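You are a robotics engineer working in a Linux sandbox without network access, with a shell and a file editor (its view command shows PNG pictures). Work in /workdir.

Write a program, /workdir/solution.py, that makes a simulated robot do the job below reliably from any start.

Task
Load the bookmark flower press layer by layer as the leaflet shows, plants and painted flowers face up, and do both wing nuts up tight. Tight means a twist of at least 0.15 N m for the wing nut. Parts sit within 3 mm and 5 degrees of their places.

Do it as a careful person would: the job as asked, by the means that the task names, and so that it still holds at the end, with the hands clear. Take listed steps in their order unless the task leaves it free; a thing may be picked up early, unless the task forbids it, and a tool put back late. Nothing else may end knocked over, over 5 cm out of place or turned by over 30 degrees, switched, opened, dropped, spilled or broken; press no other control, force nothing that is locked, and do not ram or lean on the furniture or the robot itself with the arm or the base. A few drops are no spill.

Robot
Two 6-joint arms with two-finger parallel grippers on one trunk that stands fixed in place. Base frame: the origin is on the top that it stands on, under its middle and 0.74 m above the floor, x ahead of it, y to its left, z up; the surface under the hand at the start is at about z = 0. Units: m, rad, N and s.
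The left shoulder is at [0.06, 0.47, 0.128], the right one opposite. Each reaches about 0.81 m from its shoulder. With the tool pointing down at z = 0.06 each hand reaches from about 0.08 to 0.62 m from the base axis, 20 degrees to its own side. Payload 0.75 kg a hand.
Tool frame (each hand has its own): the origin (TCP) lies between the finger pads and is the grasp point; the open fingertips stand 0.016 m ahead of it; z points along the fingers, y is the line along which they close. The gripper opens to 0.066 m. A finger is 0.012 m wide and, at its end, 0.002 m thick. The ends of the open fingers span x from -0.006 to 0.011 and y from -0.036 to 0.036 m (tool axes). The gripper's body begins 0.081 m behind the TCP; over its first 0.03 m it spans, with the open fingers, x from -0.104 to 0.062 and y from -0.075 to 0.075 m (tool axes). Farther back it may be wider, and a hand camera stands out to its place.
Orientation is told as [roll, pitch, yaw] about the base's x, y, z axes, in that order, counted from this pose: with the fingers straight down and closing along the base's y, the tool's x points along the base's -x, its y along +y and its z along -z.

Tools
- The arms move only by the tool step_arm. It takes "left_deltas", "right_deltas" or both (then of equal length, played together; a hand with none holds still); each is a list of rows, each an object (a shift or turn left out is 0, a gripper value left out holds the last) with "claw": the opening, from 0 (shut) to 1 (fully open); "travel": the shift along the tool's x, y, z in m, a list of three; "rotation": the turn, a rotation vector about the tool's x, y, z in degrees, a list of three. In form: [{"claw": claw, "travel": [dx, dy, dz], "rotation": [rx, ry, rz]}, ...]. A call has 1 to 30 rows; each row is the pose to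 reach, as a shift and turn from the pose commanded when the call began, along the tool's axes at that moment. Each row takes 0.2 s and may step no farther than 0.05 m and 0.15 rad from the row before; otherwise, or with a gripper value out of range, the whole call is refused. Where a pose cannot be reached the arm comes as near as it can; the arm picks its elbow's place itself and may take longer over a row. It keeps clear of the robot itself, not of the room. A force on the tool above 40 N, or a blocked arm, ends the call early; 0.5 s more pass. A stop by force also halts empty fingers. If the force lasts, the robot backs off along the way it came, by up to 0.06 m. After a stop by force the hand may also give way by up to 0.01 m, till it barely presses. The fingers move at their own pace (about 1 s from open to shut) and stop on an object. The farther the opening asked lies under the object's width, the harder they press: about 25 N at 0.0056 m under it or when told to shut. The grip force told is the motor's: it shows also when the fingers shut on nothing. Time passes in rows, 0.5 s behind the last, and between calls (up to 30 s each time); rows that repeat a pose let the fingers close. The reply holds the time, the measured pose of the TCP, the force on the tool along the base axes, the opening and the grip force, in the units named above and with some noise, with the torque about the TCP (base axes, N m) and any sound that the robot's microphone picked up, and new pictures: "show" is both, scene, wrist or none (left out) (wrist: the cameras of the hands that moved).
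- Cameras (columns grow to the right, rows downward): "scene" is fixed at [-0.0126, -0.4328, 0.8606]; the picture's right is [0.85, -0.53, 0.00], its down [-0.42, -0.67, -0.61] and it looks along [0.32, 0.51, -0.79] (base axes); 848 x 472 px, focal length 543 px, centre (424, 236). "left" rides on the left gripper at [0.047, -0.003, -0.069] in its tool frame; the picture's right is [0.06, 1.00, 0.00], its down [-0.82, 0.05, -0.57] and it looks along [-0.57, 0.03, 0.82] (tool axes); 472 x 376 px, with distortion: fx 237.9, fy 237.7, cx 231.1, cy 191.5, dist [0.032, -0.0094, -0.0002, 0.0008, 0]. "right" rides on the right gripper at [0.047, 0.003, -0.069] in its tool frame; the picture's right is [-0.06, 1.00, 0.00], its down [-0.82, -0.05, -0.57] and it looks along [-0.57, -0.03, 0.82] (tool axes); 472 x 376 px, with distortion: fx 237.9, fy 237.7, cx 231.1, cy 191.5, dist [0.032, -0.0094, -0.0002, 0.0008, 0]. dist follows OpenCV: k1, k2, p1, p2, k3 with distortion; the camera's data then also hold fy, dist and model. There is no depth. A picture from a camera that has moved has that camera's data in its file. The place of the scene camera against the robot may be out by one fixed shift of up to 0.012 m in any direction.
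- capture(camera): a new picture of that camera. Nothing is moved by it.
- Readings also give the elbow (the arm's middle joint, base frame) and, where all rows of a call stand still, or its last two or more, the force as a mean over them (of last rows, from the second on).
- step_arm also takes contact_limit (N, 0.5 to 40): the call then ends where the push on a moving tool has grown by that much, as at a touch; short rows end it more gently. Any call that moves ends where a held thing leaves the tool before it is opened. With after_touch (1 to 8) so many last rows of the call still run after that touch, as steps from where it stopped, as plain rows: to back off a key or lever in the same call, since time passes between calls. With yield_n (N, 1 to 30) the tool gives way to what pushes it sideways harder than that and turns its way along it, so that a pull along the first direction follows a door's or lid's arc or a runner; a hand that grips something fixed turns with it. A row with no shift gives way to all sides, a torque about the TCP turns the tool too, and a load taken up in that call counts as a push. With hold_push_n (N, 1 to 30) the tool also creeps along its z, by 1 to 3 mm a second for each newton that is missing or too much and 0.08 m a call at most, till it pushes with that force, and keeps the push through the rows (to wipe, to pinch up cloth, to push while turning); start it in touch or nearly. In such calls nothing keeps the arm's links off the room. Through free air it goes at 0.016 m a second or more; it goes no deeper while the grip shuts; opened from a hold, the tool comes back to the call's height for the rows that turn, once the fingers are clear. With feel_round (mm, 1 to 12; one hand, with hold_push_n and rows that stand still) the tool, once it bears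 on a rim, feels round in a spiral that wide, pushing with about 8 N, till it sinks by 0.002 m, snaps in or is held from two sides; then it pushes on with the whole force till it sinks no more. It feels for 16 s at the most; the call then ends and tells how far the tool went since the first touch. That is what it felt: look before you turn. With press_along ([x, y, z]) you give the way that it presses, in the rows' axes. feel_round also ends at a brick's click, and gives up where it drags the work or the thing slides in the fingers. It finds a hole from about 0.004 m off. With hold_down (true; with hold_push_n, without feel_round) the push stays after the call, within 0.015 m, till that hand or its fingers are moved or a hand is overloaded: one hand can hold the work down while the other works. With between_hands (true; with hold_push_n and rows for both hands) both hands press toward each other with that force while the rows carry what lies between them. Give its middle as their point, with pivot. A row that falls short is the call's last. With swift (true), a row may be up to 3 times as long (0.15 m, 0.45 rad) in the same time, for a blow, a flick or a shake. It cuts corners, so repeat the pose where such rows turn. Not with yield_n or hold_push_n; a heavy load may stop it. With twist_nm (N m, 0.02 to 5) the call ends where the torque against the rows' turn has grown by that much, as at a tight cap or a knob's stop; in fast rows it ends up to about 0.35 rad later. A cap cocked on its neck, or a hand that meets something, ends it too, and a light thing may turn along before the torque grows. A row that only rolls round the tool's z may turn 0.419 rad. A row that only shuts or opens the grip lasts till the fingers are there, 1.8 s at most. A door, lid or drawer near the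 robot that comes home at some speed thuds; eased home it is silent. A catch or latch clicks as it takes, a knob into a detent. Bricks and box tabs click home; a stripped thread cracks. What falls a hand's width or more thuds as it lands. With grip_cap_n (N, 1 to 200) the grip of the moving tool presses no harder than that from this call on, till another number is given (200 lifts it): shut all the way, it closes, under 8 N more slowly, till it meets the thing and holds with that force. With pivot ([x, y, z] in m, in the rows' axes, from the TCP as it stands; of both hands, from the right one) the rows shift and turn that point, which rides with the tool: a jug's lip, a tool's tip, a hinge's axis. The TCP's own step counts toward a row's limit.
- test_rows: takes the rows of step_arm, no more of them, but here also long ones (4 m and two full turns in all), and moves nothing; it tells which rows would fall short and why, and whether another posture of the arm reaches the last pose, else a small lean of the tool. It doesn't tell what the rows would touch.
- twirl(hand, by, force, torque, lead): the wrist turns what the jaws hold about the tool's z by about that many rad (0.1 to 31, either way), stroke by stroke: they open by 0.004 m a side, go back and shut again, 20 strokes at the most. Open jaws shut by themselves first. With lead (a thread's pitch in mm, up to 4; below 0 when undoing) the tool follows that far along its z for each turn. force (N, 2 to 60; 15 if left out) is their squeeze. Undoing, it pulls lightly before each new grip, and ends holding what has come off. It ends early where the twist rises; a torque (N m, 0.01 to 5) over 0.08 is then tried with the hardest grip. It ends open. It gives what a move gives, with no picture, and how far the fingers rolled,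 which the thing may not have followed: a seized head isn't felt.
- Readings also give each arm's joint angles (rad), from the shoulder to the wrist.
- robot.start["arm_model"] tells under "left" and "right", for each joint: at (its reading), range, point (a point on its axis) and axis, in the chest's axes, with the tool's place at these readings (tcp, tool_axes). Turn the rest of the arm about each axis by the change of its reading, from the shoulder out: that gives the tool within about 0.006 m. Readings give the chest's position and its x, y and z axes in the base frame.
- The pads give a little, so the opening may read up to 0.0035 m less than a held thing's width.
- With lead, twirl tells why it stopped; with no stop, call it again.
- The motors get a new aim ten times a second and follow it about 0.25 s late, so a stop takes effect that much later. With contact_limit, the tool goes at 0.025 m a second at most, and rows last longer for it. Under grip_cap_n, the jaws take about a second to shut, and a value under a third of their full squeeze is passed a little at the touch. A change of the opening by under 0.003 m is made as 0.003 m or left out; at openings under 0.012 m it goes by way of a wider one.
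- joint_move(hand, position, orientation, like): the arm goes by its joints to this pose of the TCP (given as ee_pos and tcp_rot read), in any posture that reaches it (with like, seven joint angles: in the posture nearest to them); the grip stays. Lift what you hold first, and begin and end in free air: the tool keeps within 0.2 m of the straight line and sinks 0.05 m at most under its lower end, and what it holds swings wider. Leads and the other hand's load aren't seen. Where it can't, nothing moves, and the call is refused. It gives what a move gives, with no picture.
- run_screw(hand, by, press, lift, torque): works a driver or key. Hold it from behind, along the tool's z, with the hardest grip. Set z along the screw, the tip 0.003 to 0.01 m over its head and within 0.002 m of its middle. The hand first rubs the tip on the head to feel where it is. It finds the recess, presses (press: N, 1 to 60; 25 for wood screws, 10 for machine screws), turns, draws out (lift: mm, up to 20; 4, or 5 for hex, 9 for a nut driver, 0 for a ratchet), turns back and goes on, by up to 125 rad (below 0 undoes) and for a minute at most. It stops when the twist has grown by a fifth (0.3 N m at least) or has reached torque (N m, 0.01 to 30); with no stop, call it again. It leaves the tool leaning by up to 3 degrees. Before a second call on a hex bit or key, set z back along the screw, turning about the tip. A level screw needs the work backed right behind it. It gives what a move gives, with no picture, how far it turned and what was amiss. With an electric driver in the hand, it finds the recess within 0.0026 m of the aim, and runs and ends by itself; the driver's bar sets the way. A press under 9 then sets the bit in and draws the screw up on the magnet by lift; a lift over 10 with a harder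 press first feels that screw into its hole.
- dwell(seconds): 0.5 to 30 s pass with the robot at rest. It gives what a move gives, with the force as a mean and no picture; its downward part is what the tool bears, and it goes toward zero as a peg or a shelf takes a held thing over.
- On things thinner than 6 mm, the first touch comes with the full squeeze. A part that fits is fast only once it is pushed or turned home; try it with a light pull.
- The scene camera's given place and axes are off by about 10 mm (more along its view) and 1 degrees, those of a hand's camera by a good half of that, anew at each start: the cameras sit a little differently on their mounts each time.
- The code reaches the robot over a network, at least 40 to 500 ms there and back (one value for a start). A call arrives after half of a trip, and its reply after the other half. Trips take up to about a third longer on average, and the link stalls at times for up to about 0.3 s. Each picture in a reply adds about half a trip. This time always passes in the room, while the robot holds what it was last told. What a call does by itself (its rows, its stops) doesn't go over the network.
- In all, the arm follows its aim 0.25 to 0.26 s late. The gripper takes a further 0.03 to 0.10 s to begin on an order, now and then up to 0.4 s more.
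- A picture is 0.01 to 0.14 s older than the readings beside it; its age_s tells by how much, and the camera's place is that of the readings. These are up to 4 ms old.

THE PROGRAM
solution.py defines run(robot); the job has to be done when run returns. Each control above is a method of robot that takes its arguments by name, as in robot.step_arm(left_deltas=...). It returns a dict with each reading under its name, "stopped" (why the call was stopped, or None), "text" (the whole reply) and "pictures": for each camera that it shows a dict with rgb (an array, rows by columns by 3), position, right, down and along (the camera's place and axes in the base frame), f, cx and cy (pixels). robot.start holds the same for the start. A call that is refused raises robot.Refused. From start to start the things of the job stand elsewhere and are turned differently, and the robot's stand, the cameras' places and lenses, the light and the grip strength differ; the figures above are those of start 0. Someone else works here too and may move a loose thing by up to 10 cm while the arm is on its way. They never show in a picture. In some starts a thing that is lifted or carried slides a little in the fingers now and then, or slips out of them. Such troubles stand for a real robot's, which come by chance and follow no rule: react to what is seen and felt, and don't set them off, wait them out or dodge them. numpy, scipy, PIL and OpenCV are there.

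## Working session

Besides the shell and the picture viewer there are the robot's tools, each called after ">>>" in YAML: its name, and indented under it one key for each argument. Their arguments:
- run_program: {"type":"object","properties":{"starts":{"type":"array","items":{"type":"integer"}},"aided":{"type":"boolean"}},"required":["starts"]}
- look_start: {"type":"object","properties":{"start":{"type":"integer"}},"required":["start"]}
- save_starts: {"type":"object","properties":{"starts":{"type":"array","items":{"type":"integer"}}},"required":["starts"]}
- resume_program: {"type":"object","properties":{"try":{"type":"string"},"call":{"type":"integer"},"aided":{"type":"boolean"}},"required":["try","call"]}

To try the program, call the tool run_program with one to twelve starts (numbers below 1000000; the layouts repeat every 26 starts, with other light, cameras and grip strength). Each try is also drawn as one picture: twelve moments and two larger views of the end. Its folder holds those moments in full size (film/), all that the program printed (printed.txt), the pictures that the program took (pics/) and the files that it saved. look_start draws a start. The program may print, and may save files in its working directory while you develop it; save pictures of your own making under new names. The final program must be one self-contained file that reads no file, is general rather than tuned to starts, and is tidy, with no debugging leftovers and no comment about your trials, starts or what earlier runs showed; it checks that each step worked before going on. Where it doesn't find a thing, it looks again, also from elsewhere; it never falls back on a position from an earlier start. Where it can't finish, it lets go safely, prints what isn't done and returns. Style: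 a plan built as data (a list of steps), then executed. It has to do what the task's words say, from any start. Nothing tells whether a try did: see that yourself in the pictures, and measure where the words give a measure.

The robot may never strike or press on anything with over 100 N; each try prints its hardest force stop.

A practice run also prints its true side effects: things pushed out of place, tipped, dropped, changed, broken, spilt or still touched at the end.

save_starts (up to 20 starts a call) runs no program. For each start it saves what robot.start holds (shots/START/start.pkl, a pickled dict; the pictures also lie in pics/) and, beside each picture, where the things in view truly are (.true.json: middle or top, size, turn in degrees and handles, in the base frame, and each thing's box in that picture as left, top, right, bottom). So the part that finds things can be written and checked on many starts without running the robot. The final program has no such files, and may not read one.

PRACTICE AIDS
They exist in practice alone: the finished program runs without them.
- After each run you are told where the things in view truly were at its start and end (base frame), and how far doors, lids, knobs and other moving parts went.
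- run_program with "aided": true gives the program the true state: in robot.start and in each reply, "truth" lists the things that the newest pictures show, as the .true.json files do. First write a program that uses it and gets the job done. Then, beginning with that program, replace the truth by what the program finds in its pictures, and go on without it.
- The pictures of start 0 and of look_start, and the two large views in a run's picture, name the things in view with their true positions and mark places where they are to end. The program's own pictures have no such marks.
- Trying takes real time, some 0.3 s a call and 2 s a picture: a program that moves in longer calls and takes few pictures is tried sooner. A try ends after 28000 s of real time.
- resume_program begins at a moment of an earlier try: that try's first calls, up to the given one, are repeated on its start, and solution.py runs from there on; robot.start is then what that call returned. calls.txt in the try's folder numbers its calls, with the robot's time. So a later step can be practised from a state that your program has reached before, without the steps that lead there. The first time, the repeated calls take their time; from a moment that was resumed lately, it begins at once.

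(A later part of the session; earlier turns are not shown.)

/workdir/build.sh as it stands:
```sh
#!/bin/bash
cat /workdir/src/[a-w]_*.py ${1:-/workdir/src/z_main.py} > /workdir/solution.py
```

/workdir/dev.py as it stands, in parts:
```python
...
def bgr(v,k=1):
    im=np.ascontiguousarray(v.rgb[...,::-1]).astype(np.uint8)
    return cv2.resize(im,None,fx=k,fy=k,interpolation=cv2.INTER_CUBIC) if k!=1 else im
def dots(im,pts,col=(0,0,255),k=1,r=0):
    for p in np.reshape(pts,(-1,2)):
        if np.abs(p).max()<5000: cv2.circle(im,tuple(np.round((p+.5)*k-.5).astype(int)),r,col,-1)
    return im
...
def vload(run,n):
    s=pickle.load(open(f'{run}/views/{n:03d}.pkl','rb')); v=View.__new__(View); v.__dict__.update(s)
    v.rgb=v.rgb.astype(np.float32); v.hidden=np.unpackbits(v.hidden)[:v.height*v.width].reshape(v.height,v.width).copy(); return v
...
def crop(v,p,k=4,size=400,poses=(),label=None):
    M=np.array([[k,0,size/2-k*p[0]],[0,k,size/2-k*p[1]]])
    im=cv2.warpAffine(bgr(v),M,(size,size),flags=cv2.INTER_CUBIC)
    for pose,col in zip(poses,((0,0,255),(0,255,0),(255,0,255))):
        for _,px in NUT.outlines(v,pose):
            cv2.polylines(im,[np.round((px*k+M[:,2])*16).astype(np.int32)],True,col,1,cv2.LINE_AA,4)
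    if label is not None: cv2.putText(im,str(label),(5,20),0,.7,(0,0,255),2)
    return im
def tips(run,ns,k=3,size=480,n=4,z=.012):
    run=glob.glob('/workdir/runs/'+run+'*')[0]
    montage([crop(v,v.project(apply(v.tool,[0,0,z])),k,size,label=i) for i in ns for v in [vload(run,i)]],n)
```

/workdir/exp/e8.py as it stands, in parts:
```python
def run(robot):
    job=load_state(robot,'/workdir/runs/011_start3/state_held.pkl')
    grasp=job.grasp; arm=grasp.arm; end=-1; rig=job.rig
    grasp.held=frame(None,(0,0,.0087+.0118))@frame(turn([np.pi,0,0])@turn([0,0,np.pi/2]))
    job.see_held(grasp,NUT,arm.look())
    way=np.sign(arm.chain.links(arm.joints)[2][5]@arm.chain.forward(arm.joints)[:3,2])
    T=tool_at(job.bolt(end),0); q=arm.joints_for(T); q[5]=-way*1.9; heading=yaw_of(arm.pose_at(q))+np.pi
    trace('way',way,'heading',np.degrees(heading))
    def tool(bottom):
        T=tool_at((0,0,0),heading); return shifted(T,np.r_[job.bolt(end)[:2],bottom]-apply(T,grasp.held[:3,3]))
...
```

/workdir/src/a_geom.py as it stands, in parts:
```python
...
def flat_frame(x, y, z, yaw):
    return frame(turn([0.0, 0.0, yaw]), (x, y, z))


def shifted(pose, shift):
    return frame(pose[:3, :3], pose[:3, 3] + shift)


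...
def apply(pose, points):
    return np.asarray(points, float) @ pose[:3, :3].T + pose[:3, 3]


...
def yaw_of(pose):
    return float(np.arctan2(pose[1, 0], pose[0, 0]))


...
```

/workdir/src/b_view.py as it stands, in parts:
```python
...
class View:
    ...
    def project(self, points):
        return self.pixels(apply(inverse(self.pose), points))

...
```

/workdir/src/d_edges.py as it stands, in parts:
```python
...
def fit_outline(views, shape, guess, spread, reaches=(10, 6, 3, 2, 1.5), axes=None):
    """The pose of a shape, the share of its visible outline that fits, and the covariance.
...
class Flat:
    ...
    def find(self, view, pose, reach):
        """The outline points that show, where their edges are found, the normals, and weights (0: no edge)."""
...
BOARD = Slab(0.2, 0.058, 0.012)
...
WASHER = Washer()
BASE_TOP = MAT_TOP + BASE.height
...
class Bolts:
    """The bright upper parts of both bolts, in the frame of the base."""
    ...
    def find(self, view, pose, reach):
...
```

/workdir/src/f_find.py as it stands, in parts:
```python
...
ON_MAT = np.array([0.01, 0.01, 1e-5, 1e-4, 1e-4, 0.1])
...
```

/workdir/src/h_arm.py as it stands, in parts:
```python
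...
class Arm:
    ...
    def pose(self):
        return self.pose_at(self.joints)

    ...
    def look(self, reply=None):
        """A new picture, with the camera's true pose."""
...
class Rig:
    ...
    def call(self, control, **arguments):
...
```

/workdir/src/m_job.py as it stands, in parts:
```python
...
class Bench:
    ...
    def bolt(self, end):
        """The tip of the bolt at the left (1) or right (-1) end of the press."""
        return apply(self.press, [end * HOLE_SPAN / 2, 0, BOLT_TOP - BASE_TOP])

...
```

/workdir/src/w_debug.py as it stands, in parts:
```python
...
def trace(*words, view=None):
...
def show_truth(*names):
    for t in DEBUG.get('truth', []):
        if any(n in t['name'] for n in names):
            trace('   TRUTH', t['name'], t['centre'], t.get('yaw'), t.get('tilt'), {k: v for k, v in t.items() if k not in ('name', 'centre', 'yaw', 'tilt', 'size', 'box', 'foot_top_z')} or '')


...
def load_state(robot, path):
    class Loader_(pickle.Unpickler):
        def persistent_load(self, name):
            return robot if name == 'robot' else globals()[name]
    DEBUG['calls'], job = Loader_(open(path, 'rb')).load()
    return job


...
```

```bash
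cd /workdir && cat runs/012_start3/trace.txt | cut -c1-230; python -c "
from dev import *
tips('012',range(1,9),z=.02,k=2.6)"
```

```text
c259 t0 v1 look right n 1013 surprise [0.2 0.  0.2 0.9 0.7 0.3] odd 1 tool [-137.6  -96.    52.6]
c259 t0 held [ 0.3 -0.1 -0.3  2.6 -6.6 -2.8] 0.97
c259 t0 way 1.0 heading 163.45806141957365
c260 t551 v2 look right n 1276 surprise [ 0.1  0.2 -0.3 -0.9 -0.5 -0.6] odd 1 tool [-14.8 -83.6 126.3]
c260 t551 held [-0.1 -0.   0.3  5.8  2.5 -1.4] 0.99
c260 t551 press [-14.8   0. ] 0.56 [-14.8   0. ] 90.73 0.59 [0.2 0.2 2.8]
c261 t553 v3 look right n 1206 surprise [ 0.2  0.  -0.  -2.   0.4  0.3] odd 2 tool [-13.8 -82.4 100.2]
c261 t553 held [ 0.3 -0.1 -0.8  1.4 -6.9  0.8] 0.97
c261 t553 press [-14.    0.2] 0.70 [-14.    0.2] 89.08 0.00 [ 1.2  1.2 12. ]
c269 t565 settle 8 worst 0.89
c269 t565 above [0.6 0.4 3.3] axis [ 16.2  -2.2 999.9] lag [-1.3 -7.6  1.6 -0.1 -0.8  9.9] q6 -1.903 gap 32.2 [1.9 2.6 4.4]
c270 t0 v4 look right n 1174 surprise [-0.16  -0.026 -0.258  0.217  0.611 -0.303] odd 1 tool [-13.6 -82.4  90.8]
c270 t0 held [-0.   0.1  0.1 -3.9  1.  -0.1] 0.99
c273 t572 dipped [-1.  -0.6 -1. ] axis [ 27.5  10.8 999.6] lag [-1.2  3.9 -0.8 -1.9 -3.8  2.5] q6 -1.900 gap 32.2 [-0.1 -0.4  9.1]
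c274 t0 v5 look right n 1118 surprise [ 0.   0.   0.3 -0.2 -1.2  1.3] odd 4 tool [-14.7 -83.1  87. ]
c274 t0 held [  0.9  -0.1   1.4 -49.   12.7  43. ] 0.90
c274 t0 seen [-0.  -0.8 -2.2] axis [ 29.4  60.9 997.7] lag [-1.2  3.9 -0.8 -1.9 -3.8  2.5] q6 -1.900 gap 32.2 [-0.1 -0.4  9.1]
c274 t0    TRUTH wing nut [0.222, 0.057, 0.013] 99.0 118 
c274 t0    TRUTH wing nut [0.362, -0.099, 0.075] 67.0 0 
c274 t0    TRUTH press base [0.361, -0.016, 0.038] -89.0 0 
c274 t0 STATE on saved at call 274
c275 t575 turned [ 0.3 -0.9 -4.1] axis [ 56.3   9.6 998.4] lag [-0.7 -1.3  1.   0.2  3.3  7.5] q6 -0.405 gap 32.0 [-0.6 -1.7  7.2]
c275 t575 [-0.09, 0.14, 0.03]
c275 t575 v6 look right n 1687 surprise [-0.1 -0.2  0.4 -0.4  1.2 -0.3] odd 1 tool [-13.1 -82.5  85.3]
c275 t575 held [-0.7  0.2 -0.6  1.6 -7.8 12. ] 0.94
c275 t575 seen [ 0.1 -0.4 -3.2] axis [ 53.8   2.1 998.5] lag [-0.7 -1.3  1.   0.2  3.3  7.5] q6 -0.405 gap 32.0 [-0.6 -1.7  7.2]
c275 t575    TRUTH wing nut [0.222, 0.057, 0.013] 99.0 118 
c275 t575    TRUTH wing nut [0.361, -0.099, 0.074] -18.0 0 
c275 t575    TRUTH press base [0.361, -0.016, 0.038] -89.0 0 
c276 t578 turned [ 0.7 -1.4 -3.8] axis [  3.2 -18.4 999.8] lag [ 2.5 -2.4  0.8  1.   1.1  4.4] q6 1.098 gap 32.0 [1.2 1.2 7.8]
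c276 t578 [0.16, -0.05, 0.04]
c276 t578 v7 look right n 1034 surprise [-0.2  0.3 -0.3  0.8 -1.  -1.1] odd 2 tool [-12.2 -83.8  84.5]
c276 t578 held [  1.2   0.1  -3.1  -6.8 -22.   14.4] 0.98
c276 t578 seen [-0.5 -0.7 -0.9] axis [-20.4 -22.1 999.5] lag [ 2.5 -2.4  0.8  1.   1.1  4.4] q6 1.098 gap 32.0 [1.2 1.2 7.8]
c276 t578    TRUTH wing nut [0.222, 0.057, 0.013] 99.0 118 
c276 t578    TRUTH wing nut [0.361, -0.099, 0.074] -104.0 0 
c276 t578    TRUTH press base [0.361, -0.016, 0.038] -89.0 0 
c277 t580 turned [ 0.  -0.6 -1.8] axis [-24.1  60.2 997.9] lag [ 1.7 -2.7 -1.6  1.  -4.1  8.6] q6 2.594 gap 32.2 [-1.  -2.6  5.6]
c277 t580 [-0.21, -0.05, 0.09]
c277 t580 v8 look right n 1665 surprise [ 0.138  0.167  0.195 -0.148  0.104  0.892] odd 1 tool [-13.6 -84.7  83.9]
c277 t580 held [-0.4  0.   1.1 14.1 44.9 -2.7] 0.94
c277 t580 seen [ 0.1 -0.9 -2.6] axis [-13.8  14.3 999.8] lag [ 1.7 -2.7 -1.6  1.  -4.1  8.6] q6 2.594 gap 32.2 [-1.  -2.6  5.6]
c277 t580    TRUTH wing nut [0.222, 0.057, 0.013] 99.0 118 
c277 t580    TRUTH wing nut [0.361, -0.099, 0.074] 171.0 0 
c277 t580    TRUTH press base [0.361, -0.016, 0.038] -89.0 0 
c277 t580 STATE turned saved at call 277
```

View /workdir/tmp/a.png

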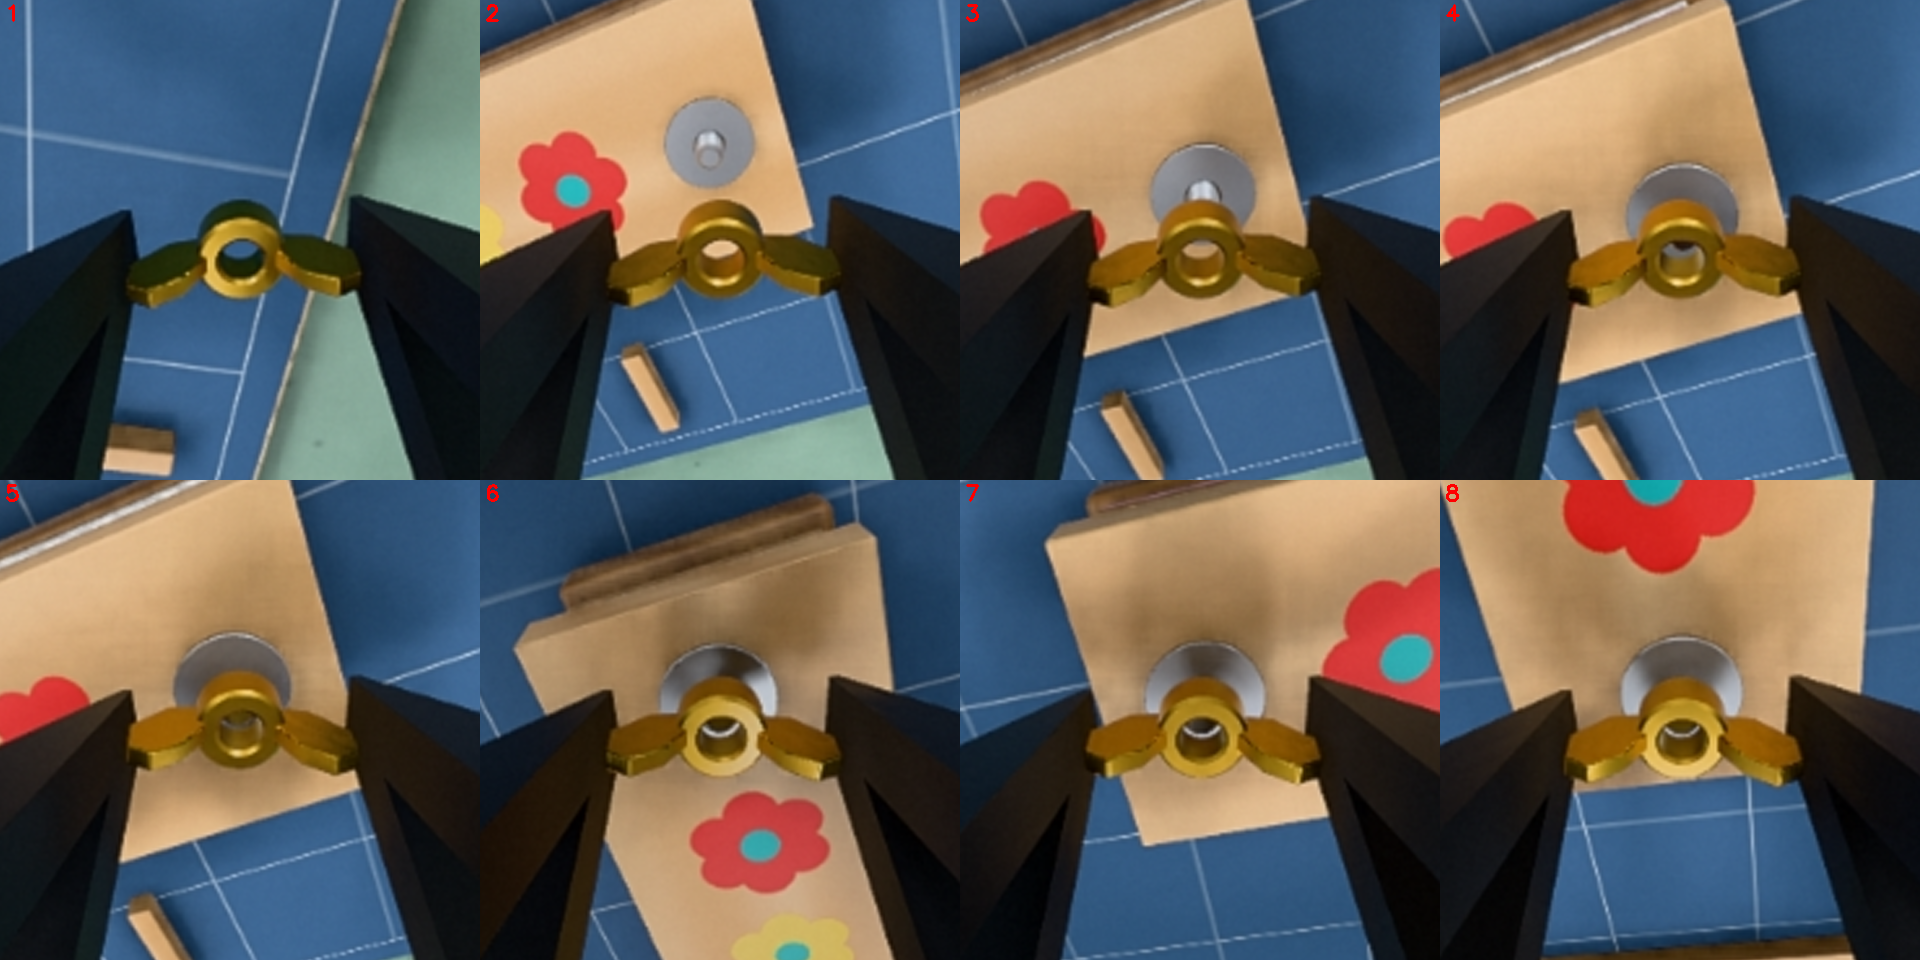

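```bash
cd /workdir && cat > t1.py <<'E'
from dev import *
class R: pass
job=load_state(R(),'/workdir/runs/011_start3/state_held.pkl')
print(job.press[:3,3],np.degrees(yaw_of(job.press)),job.bolt(-1),job.bolt(1))
v=vload('runs/012_start3',2); k=3
top=shifted(job.press,[0,0,job.stack_top-BASE_TOP])
top,share,_=fit_outline([v],BOARD,top,ON_MAT*[.5,.5,1,1,1,.4],(8,4,2)); print(top[:3,3],np.degrees(yaw_of(top)),share)
top,share,_=fit_outline([v],BOARD,top,np.array([.005]*3+[.03]*3),(8,4,2)); print(top[:3,3],np.degrees(yaw_of(top)),share)
w,share,_=fit_outline([v],WASHER,flat_frame(*job.bolt(-1)[:2],.06,0),np.array([.005]*3+[.03]*3),(8,4,2,2)); print(w[:3,3],share)
w,share,_=fit_outline([v],WASHER,flat_frame(*job.bolt(-1)[:2],.06,0),ON_MAT,(8,4,2,2)); print(w[:3,3],share)
im=bgr(v,k)
f=BOARD.find(v,top,3); dots(im,f[1],(0,255,0),k,2); dots(im,v.project(apply(top,f[0])),k=k,r=1)
P=flat_frame(-.0148,0,BASE_TOP,np.radians(90.73))
f=Bolts(job.stack_top).find(v,P,1.5); q=v.project(job.bolt(-1)); z=crop(v,q,20,1128)
dots(z,(f[1]-q)*20+564,(0,255,0),1,4); dots(z,(v.project(apply(P,f[0]))-q)*20+564,r=4)
cv2.imwrite('tmp/a.png',np.hstack([im[:,:900],z]))
E
python t1.py; grep -n "press\|TRUTH" runs/009_start3/trace.txt | tail -22
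```

```text
[-0.0156  0.0001  0.022 ] 90.18298115074778 [-0.0154 -0.0829  0.068 ] [-0.0159  0.0831  0.068 ]
[-0.015  0.     0.058] 90.39715179882725 0.4485981308411215
[-0.0149 -0.      0.0579] 90.20562099428689 0.5137614678899083
[-0.0161 -0.0828  0.0595] 0.7916666666666666
[-0.0158 -0.0829  0.06  ] 0.7777777777777778
127:c84 t173    TRUTH press base [0.36, -0.015, 0.038] -90.0 0 
141:c94 t199 press [-15.2   0.4] 0.75 [-15.8   0.4] 90.16 0.86 [0.1 0.1 1.3]
154:c117 t234 press [-16.4  -0.9] 0.91 [-15.6   0.4] 90.16 0.96 [0.1 0.2 1. ]
155:c117 t234    TRUTH fern sheet [0.359, -0.016, 0.041] -90.0 0 
156:c117 t234    TRUTH press base [0.36, -0.015, 0.038] -90.0 0 
170:c126 t255 press [-16.1  -0.9] 0.82 [-15.8   0.3] 90.17 0.90 [0.1 0.1 1.3]
183:c136 t271 press [-15.6  -0.5] 0.93 [-15.7   0.6] 90.21 0.80 [0.1 0.2 1.1]
184:c136 t271    TRUTH pink blotter [0.359, -0.015, 0.045] -90.0 0 
185:c136 t271    TRUTH pink blotter [0.359, -0.014, 0.033] -89.0 0 
186:c136 t271    TRUTH press base [0.359, -0.015, 0.038] -90.0 0 
200:c150 t301 press [-15.2  -0.1] 0.78 [-15.8   0.2] 90.09 0.93 [0.1 0.1 1.4]
213:c162 t321 press [-14.8   1. ] 0.89 [-15.6   0. ] 90.20 0.90 [0.1 0.1 1.6]
214:c162 t321    TRUTH painted top board [0.36, -0.014, 0.052] -90.0 0 
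215:c162 t321    TRUTH press base [0.359, -0.015, 0.038] -90.0 0 
229:c170 t342 press [-14.8   0.6] 0.92 [-15.3   0.3] 89.88 0.79 [0.8 0.2 9.3]
243:c188 t369    TRUTH washer [0.26, 0.01, 0.018] -90.0 0 
244:c188 t369    TRUTH washer [0.359, -0.098, 0.059] -45.0 0 
245:c188 t369    TRUTH press base [0.359, -0.015, 0.038] -90.0 0 
259:c197 t391 press [-15.1  -0. ] 0.92 [-15.6   0.1] 90.18 0.90 [0.8 0.2 9.3]
271:c212 t414    TRUTH washer [0.359, 0.068, 0.059] -135.0 0 
272:c212 t414    TRUTH washer [0.359, -0.098, 0.059] -45.0 0 
273:c212 t414    TRUTH press base [0.359, -0.015, 0.038] -90.0 0 
```

View /workdir/tmp/a.png

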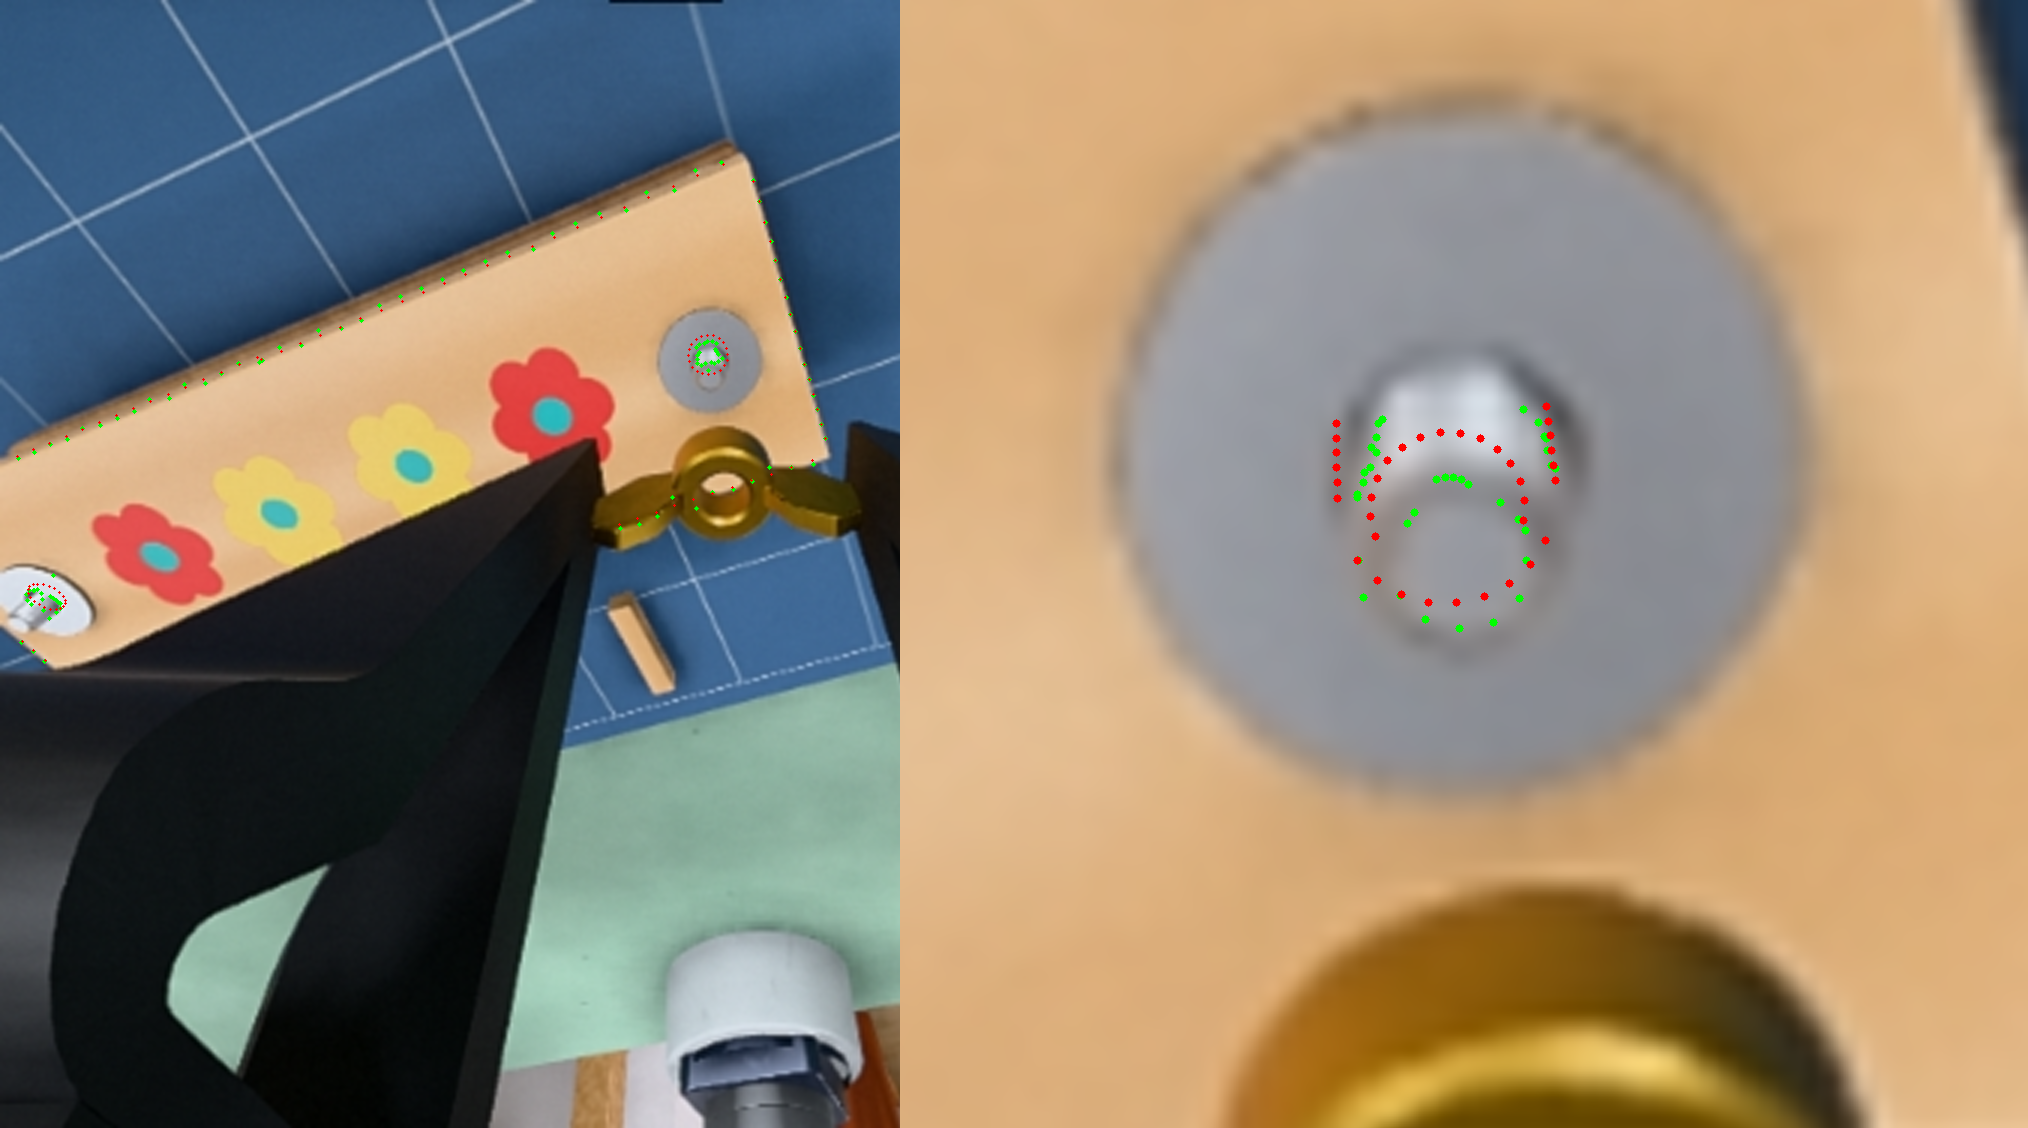

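```bash
cd /workdir && cat > exp/e9.py <<'E'

def run(robot):
    job=load_state(robot,'/workdir/runs/012_start3/state_turned.pkl')
    grasp=job.grasp; arm=grasp.arm; end=-1; rig=job.rig
    def log(tag):
        trace(tag,(arm.pose[:3,3]-job.bolt(end))*1e3,'axis',arm.pose[:3,2]*1e3,'q6 %.3f'%arm.joints[5],'gap %.1f'%(arm.gap*1e3),arm.force)
    log('start')
    for k in range(4):
        r=rig.call('twirl',hand='right',by=6.28 if k==0 else 20,force=15,torque=.25,lead=1.0)
        trace(r['text']); log('twirled'); 
        arm.aim=arm.joints+arm.sag
        arm.look(rig.call('capture',camera='right')); show_truth('nut','base')
E
./build.sh exp/e9.py
```

```text
(no output)
```

>>> resume_program:
  try: "012_start3"
  call: 277
  aided: true

```text
start 3: the program ran to its end; ended at 733 s after 8 calls; force stops 0; side effects: press lid is still touched; picture: runs/013_start3/film.png
truly, at the start (base frame, m): corrugated card middle [0.275, 0.24, 0.019], turned -90.0 degrees; pansy sheet middle [0.37, -0.27, 0.019], turned -90.0 degrees; pink blotter middle [0.465, 0.24, 0.019], turned -90.0 degrees; corrugated card middle [0.465, -0.27, 0.019], turned -90.0 degrees; fern sheet middle [0.37, 0.24, 0.019], turned -90.0 degrees; pink blotter middle [0.275, -0.27, 0.019], turned -90.0 degrees; painted top board middle [0.47, -0.015, 0.014], turned -90.0 degrees; washer middle [0.26, 0.01, 0.018], turned -90.0 degrees; washer middle [0.26, -0.04, 0.018], turned -90.0 degrees; wing nut middle [0.222, 0.057, 0.013], turned 99.0 degrees; wing nut middle [0.222, -0.113, 0.015], turned -17.0 degrees; press base middle [0.36, -0.015, 0.038], turned -90.0 degrees; blue project board middle [0.375, -0.015, 0.009], turned -90.0 degrees; leaflet middle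 [0.635, -0.015, 0.133], turned -90.0 degrees
truly, at the end (base frame, m): corrugated card middle [0.346, -0.028, 0.025], turned -96.0 degrees; pansy sheet middle [0.346, -0.028, 0.029], turned -96.0 degrees; pink blotter middle [0.345, -0.028, 0.045], turned -96.0 degrees; corrugated card middle [0.345, -0.028, 0.037], turned -97.0 degrees; pink blotter middle [0.344, -0.028, 0.033], turned -96.0 degrees; painted top board middle [0.344, -0.029, 0.053], turned -97.0 degrees; washer middle [0.353, 0.053, 0.059], turned -136.0 degrees; washer middle [0.335, -0.111, 0.059], turned -90.0 degrees; wing nut middle [0.222, 0.057, 0.013], turned 99.0 degrees; wing nut middle [0.336, -0.111, 0.073], turned -138.0 degrees; press base middle [0.345, -0.029, 0.038], turned -96.0 degrees; blue project board middle [0.375, -0.015, 0.009], turned -90.0 degrees; leaflet middle [0.635, -0.015, 0.133], turned -90.0 degrees; coloured pencil middle [0.631, 0.461, 0.09], turned -160.0 degrees; coloured pencil middle [0.663, 0.447, 0.084], turned -70.0 degrees; coloured pencil middle [0.648, 0.49, 0.073], turned 110.0 degrees
```

```bash
cd /workdir && grep -v "^left\|^chest\|^right_elbow\|^truth\|^joints" runs/013_start3/trace.txt | cut -c1-330; python -c "
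from dev import *
tips('013',range(1,5),z=.02,k=2.6)"
```

```text
c277 t0 start [ 0.2 -1.8 15.9] axis [ -21.2  -27.4 -999.4] q6 2.594 gap 32.2 [-1.  -2.6  5.6]
c278 t599 NOTE twirl the grip shut on nothing ['fingers rolled: 0.0', 'strokes: 0', 'stopped: the grip shut on nothing']
c278 t599 time: 598.7
right_ee_pos: [0.3587, -0.0969, 0.0815]
right_tcp_rot: [-0.021, 0.01, -0.784]
right_contact_force: [1.2, 0.5, 0.5]
right_mean force: [0.88, 0.92, 0.18]
right_torque: [0.03, -0.15, 0.04]
right_finger_gap: 0.0129
right_grip_force: 14.4
right_joint angles: [0.89, 0.492, 0.0, 1.361, 0.014, 1.309, 1.669]
fingers rolled: 0.0
strokes: 0
stopped: the grip shut on nothing
c278 t599 twirled [-1.1 -1.9 13.2] axis [ -32.1  -27.6 -999.1] q6 1.670 gap 12.9 [1.2 0.5 0.5]
c279 t0 v1 look right n 1141 surprise [ 0.115  0.094 -0.356  0.353  0.88  -0.508] odd 1 tool [-14.8 -84.7  80.9]
c279 t0    TRUTH wing nut [0.222, 0.057, 0.013] 99.0 118 
c279 t0    TRUTH wing nut [0.36, -0.1, 0.074] 167.0 0 
c279 t0    TRUTH press base [0.36, -0.017, 0.038] -90.0 0 
c280 t645 NOTE twirl the arm has no room for the strokes ['fingers rolled: 2.391', 'strokes: 5', 'stopped: the arm has no room for the strokes']
c280 t645 time: 645.0
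right_ee_pos: [0.3585, -0.0975, 0.0816]
right_tcp_rot: [-0.036, -0.014, -1.792]
right_contact_force: [1.1, 1.6, -0.1]
right_torque: [0.02, -0.14, 0.08]
right_finger_gap: 0.0126
right_grip_force: 13.4
right_joint angles: [0.885, 0.494, 0.0, 1.358, 0.028, 1.318, 2.669]
fingers rolled: 2.391
strokes: 5
stopped: the arm has no room for the strokes
c280 t645 twirled [-1.3 -2.4 13. ] axis [ -49.2  -25.3 -998.5] q6 2.669 gap 12.6 [ 1.1  1.6 -0.1]
c281 t0 v2 look right n 1300 surprise [-0.4  0.1  0.2  0.8 -1.2  0.3] odd 1 tool [-15.2 -85.2  81.1]
c281 t0    TRUTH wing nut [0.222, 0.057, 0.013] 99.0 118 
c281 t0    TRUTH wing nut [0.359, -0.1, 0.074] 68.0 0 
c281 t0    TRUTH press base [0.36, -0.017, 0.038] -90.0 0 
c282 t729 NOTE twirl the grip shut on nothing ['fingers rolled: 3.142', 'strokes: 4', 'stopped: the grip shut on nothing']
c282 t729 time: 729.4
right_ee_pos: [0.3609, -0.0942, 0.0751]
right_tcp_rot: [-0.039, -0.028, -2.19]
right_contact_force: [-3.7, -5.7, 1.5]
right_mean force: [-3.85, -6.02, 0.9]
right_torque: [0.12, -0.28, -0.02]
right_finger_gap: 0.0
right_grip_force: 17.9
right_joint angles: [0.88, 0.517, 0.0, 1.342, 0.038, 1.314, 3.061]
fingers rolled: 3.142
strokes: 4
stopped: the grip shut on nothing
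c282 t729 twirled [0.9 1.1 6.6] axis [ -58.5  -19.2 -998.1] q6 3.060 gap 0.0 [-3.7 -5.7  1.5]
c283 t0 v3 look right n 994 surprise [ 0.3 -0.2  0.2 -0.9 -0.5 -1. ] odd 1 tool [-12.5 -82.1  74.8]
c283 t0    TRUTH wing nut [0.222, 0.057, 0.013] 99.0 118 
c283 t0    TRUTH press base [0.345, -0.029, 0.038] -96.0 0 
c284 t732 NOTE twirl the jaws are shut, and hold nothing ['fingers rolled: 0.0', 'strokes: 0', 'stopped: the jaws are shut, and hold nothing']
c284 t732 time: 732.5
right_ee_pos: [0.3608, -0.094, 0.0751]
right_tcp_rot: [-0.039, -0.03, -2.19]
right_contact_force: [-3.2, -4.9, 1.2]
right_mean force: [-3.09, -4.86, 1.45]
right_torque: [0.17, -0.23, 0.0]
right_finger_gap: 0.0
right_grip_force: 17.8
right_joint angles: [0.881, 0.517, 0.0, 1.34, 0.038, 1.316, 3.061]
fingers rolled: 0.0
strokes: 0
stopped: the jaws are shut, and hold nothing
c284 t732 twirled [1.1 1.1 6.8] axis [ -59.2  -21.1 -998. ] q6 3.060 gap 0.0 [-3.2 -4.9  1.2]
c285 t0 v4 look right n 1000 surprise [ 0.028 -0.111  0.052  0.862 -0.807 -0.014] odd 1 tool [-12.5 -81.9  74.8]
c285 t0    TRUTH wing nut [0.222, 0.057, 0.013] 99.0 118 
c285 t0    TRUTH press base [0.345, -0.029, 0.038] -96.0 0 
```

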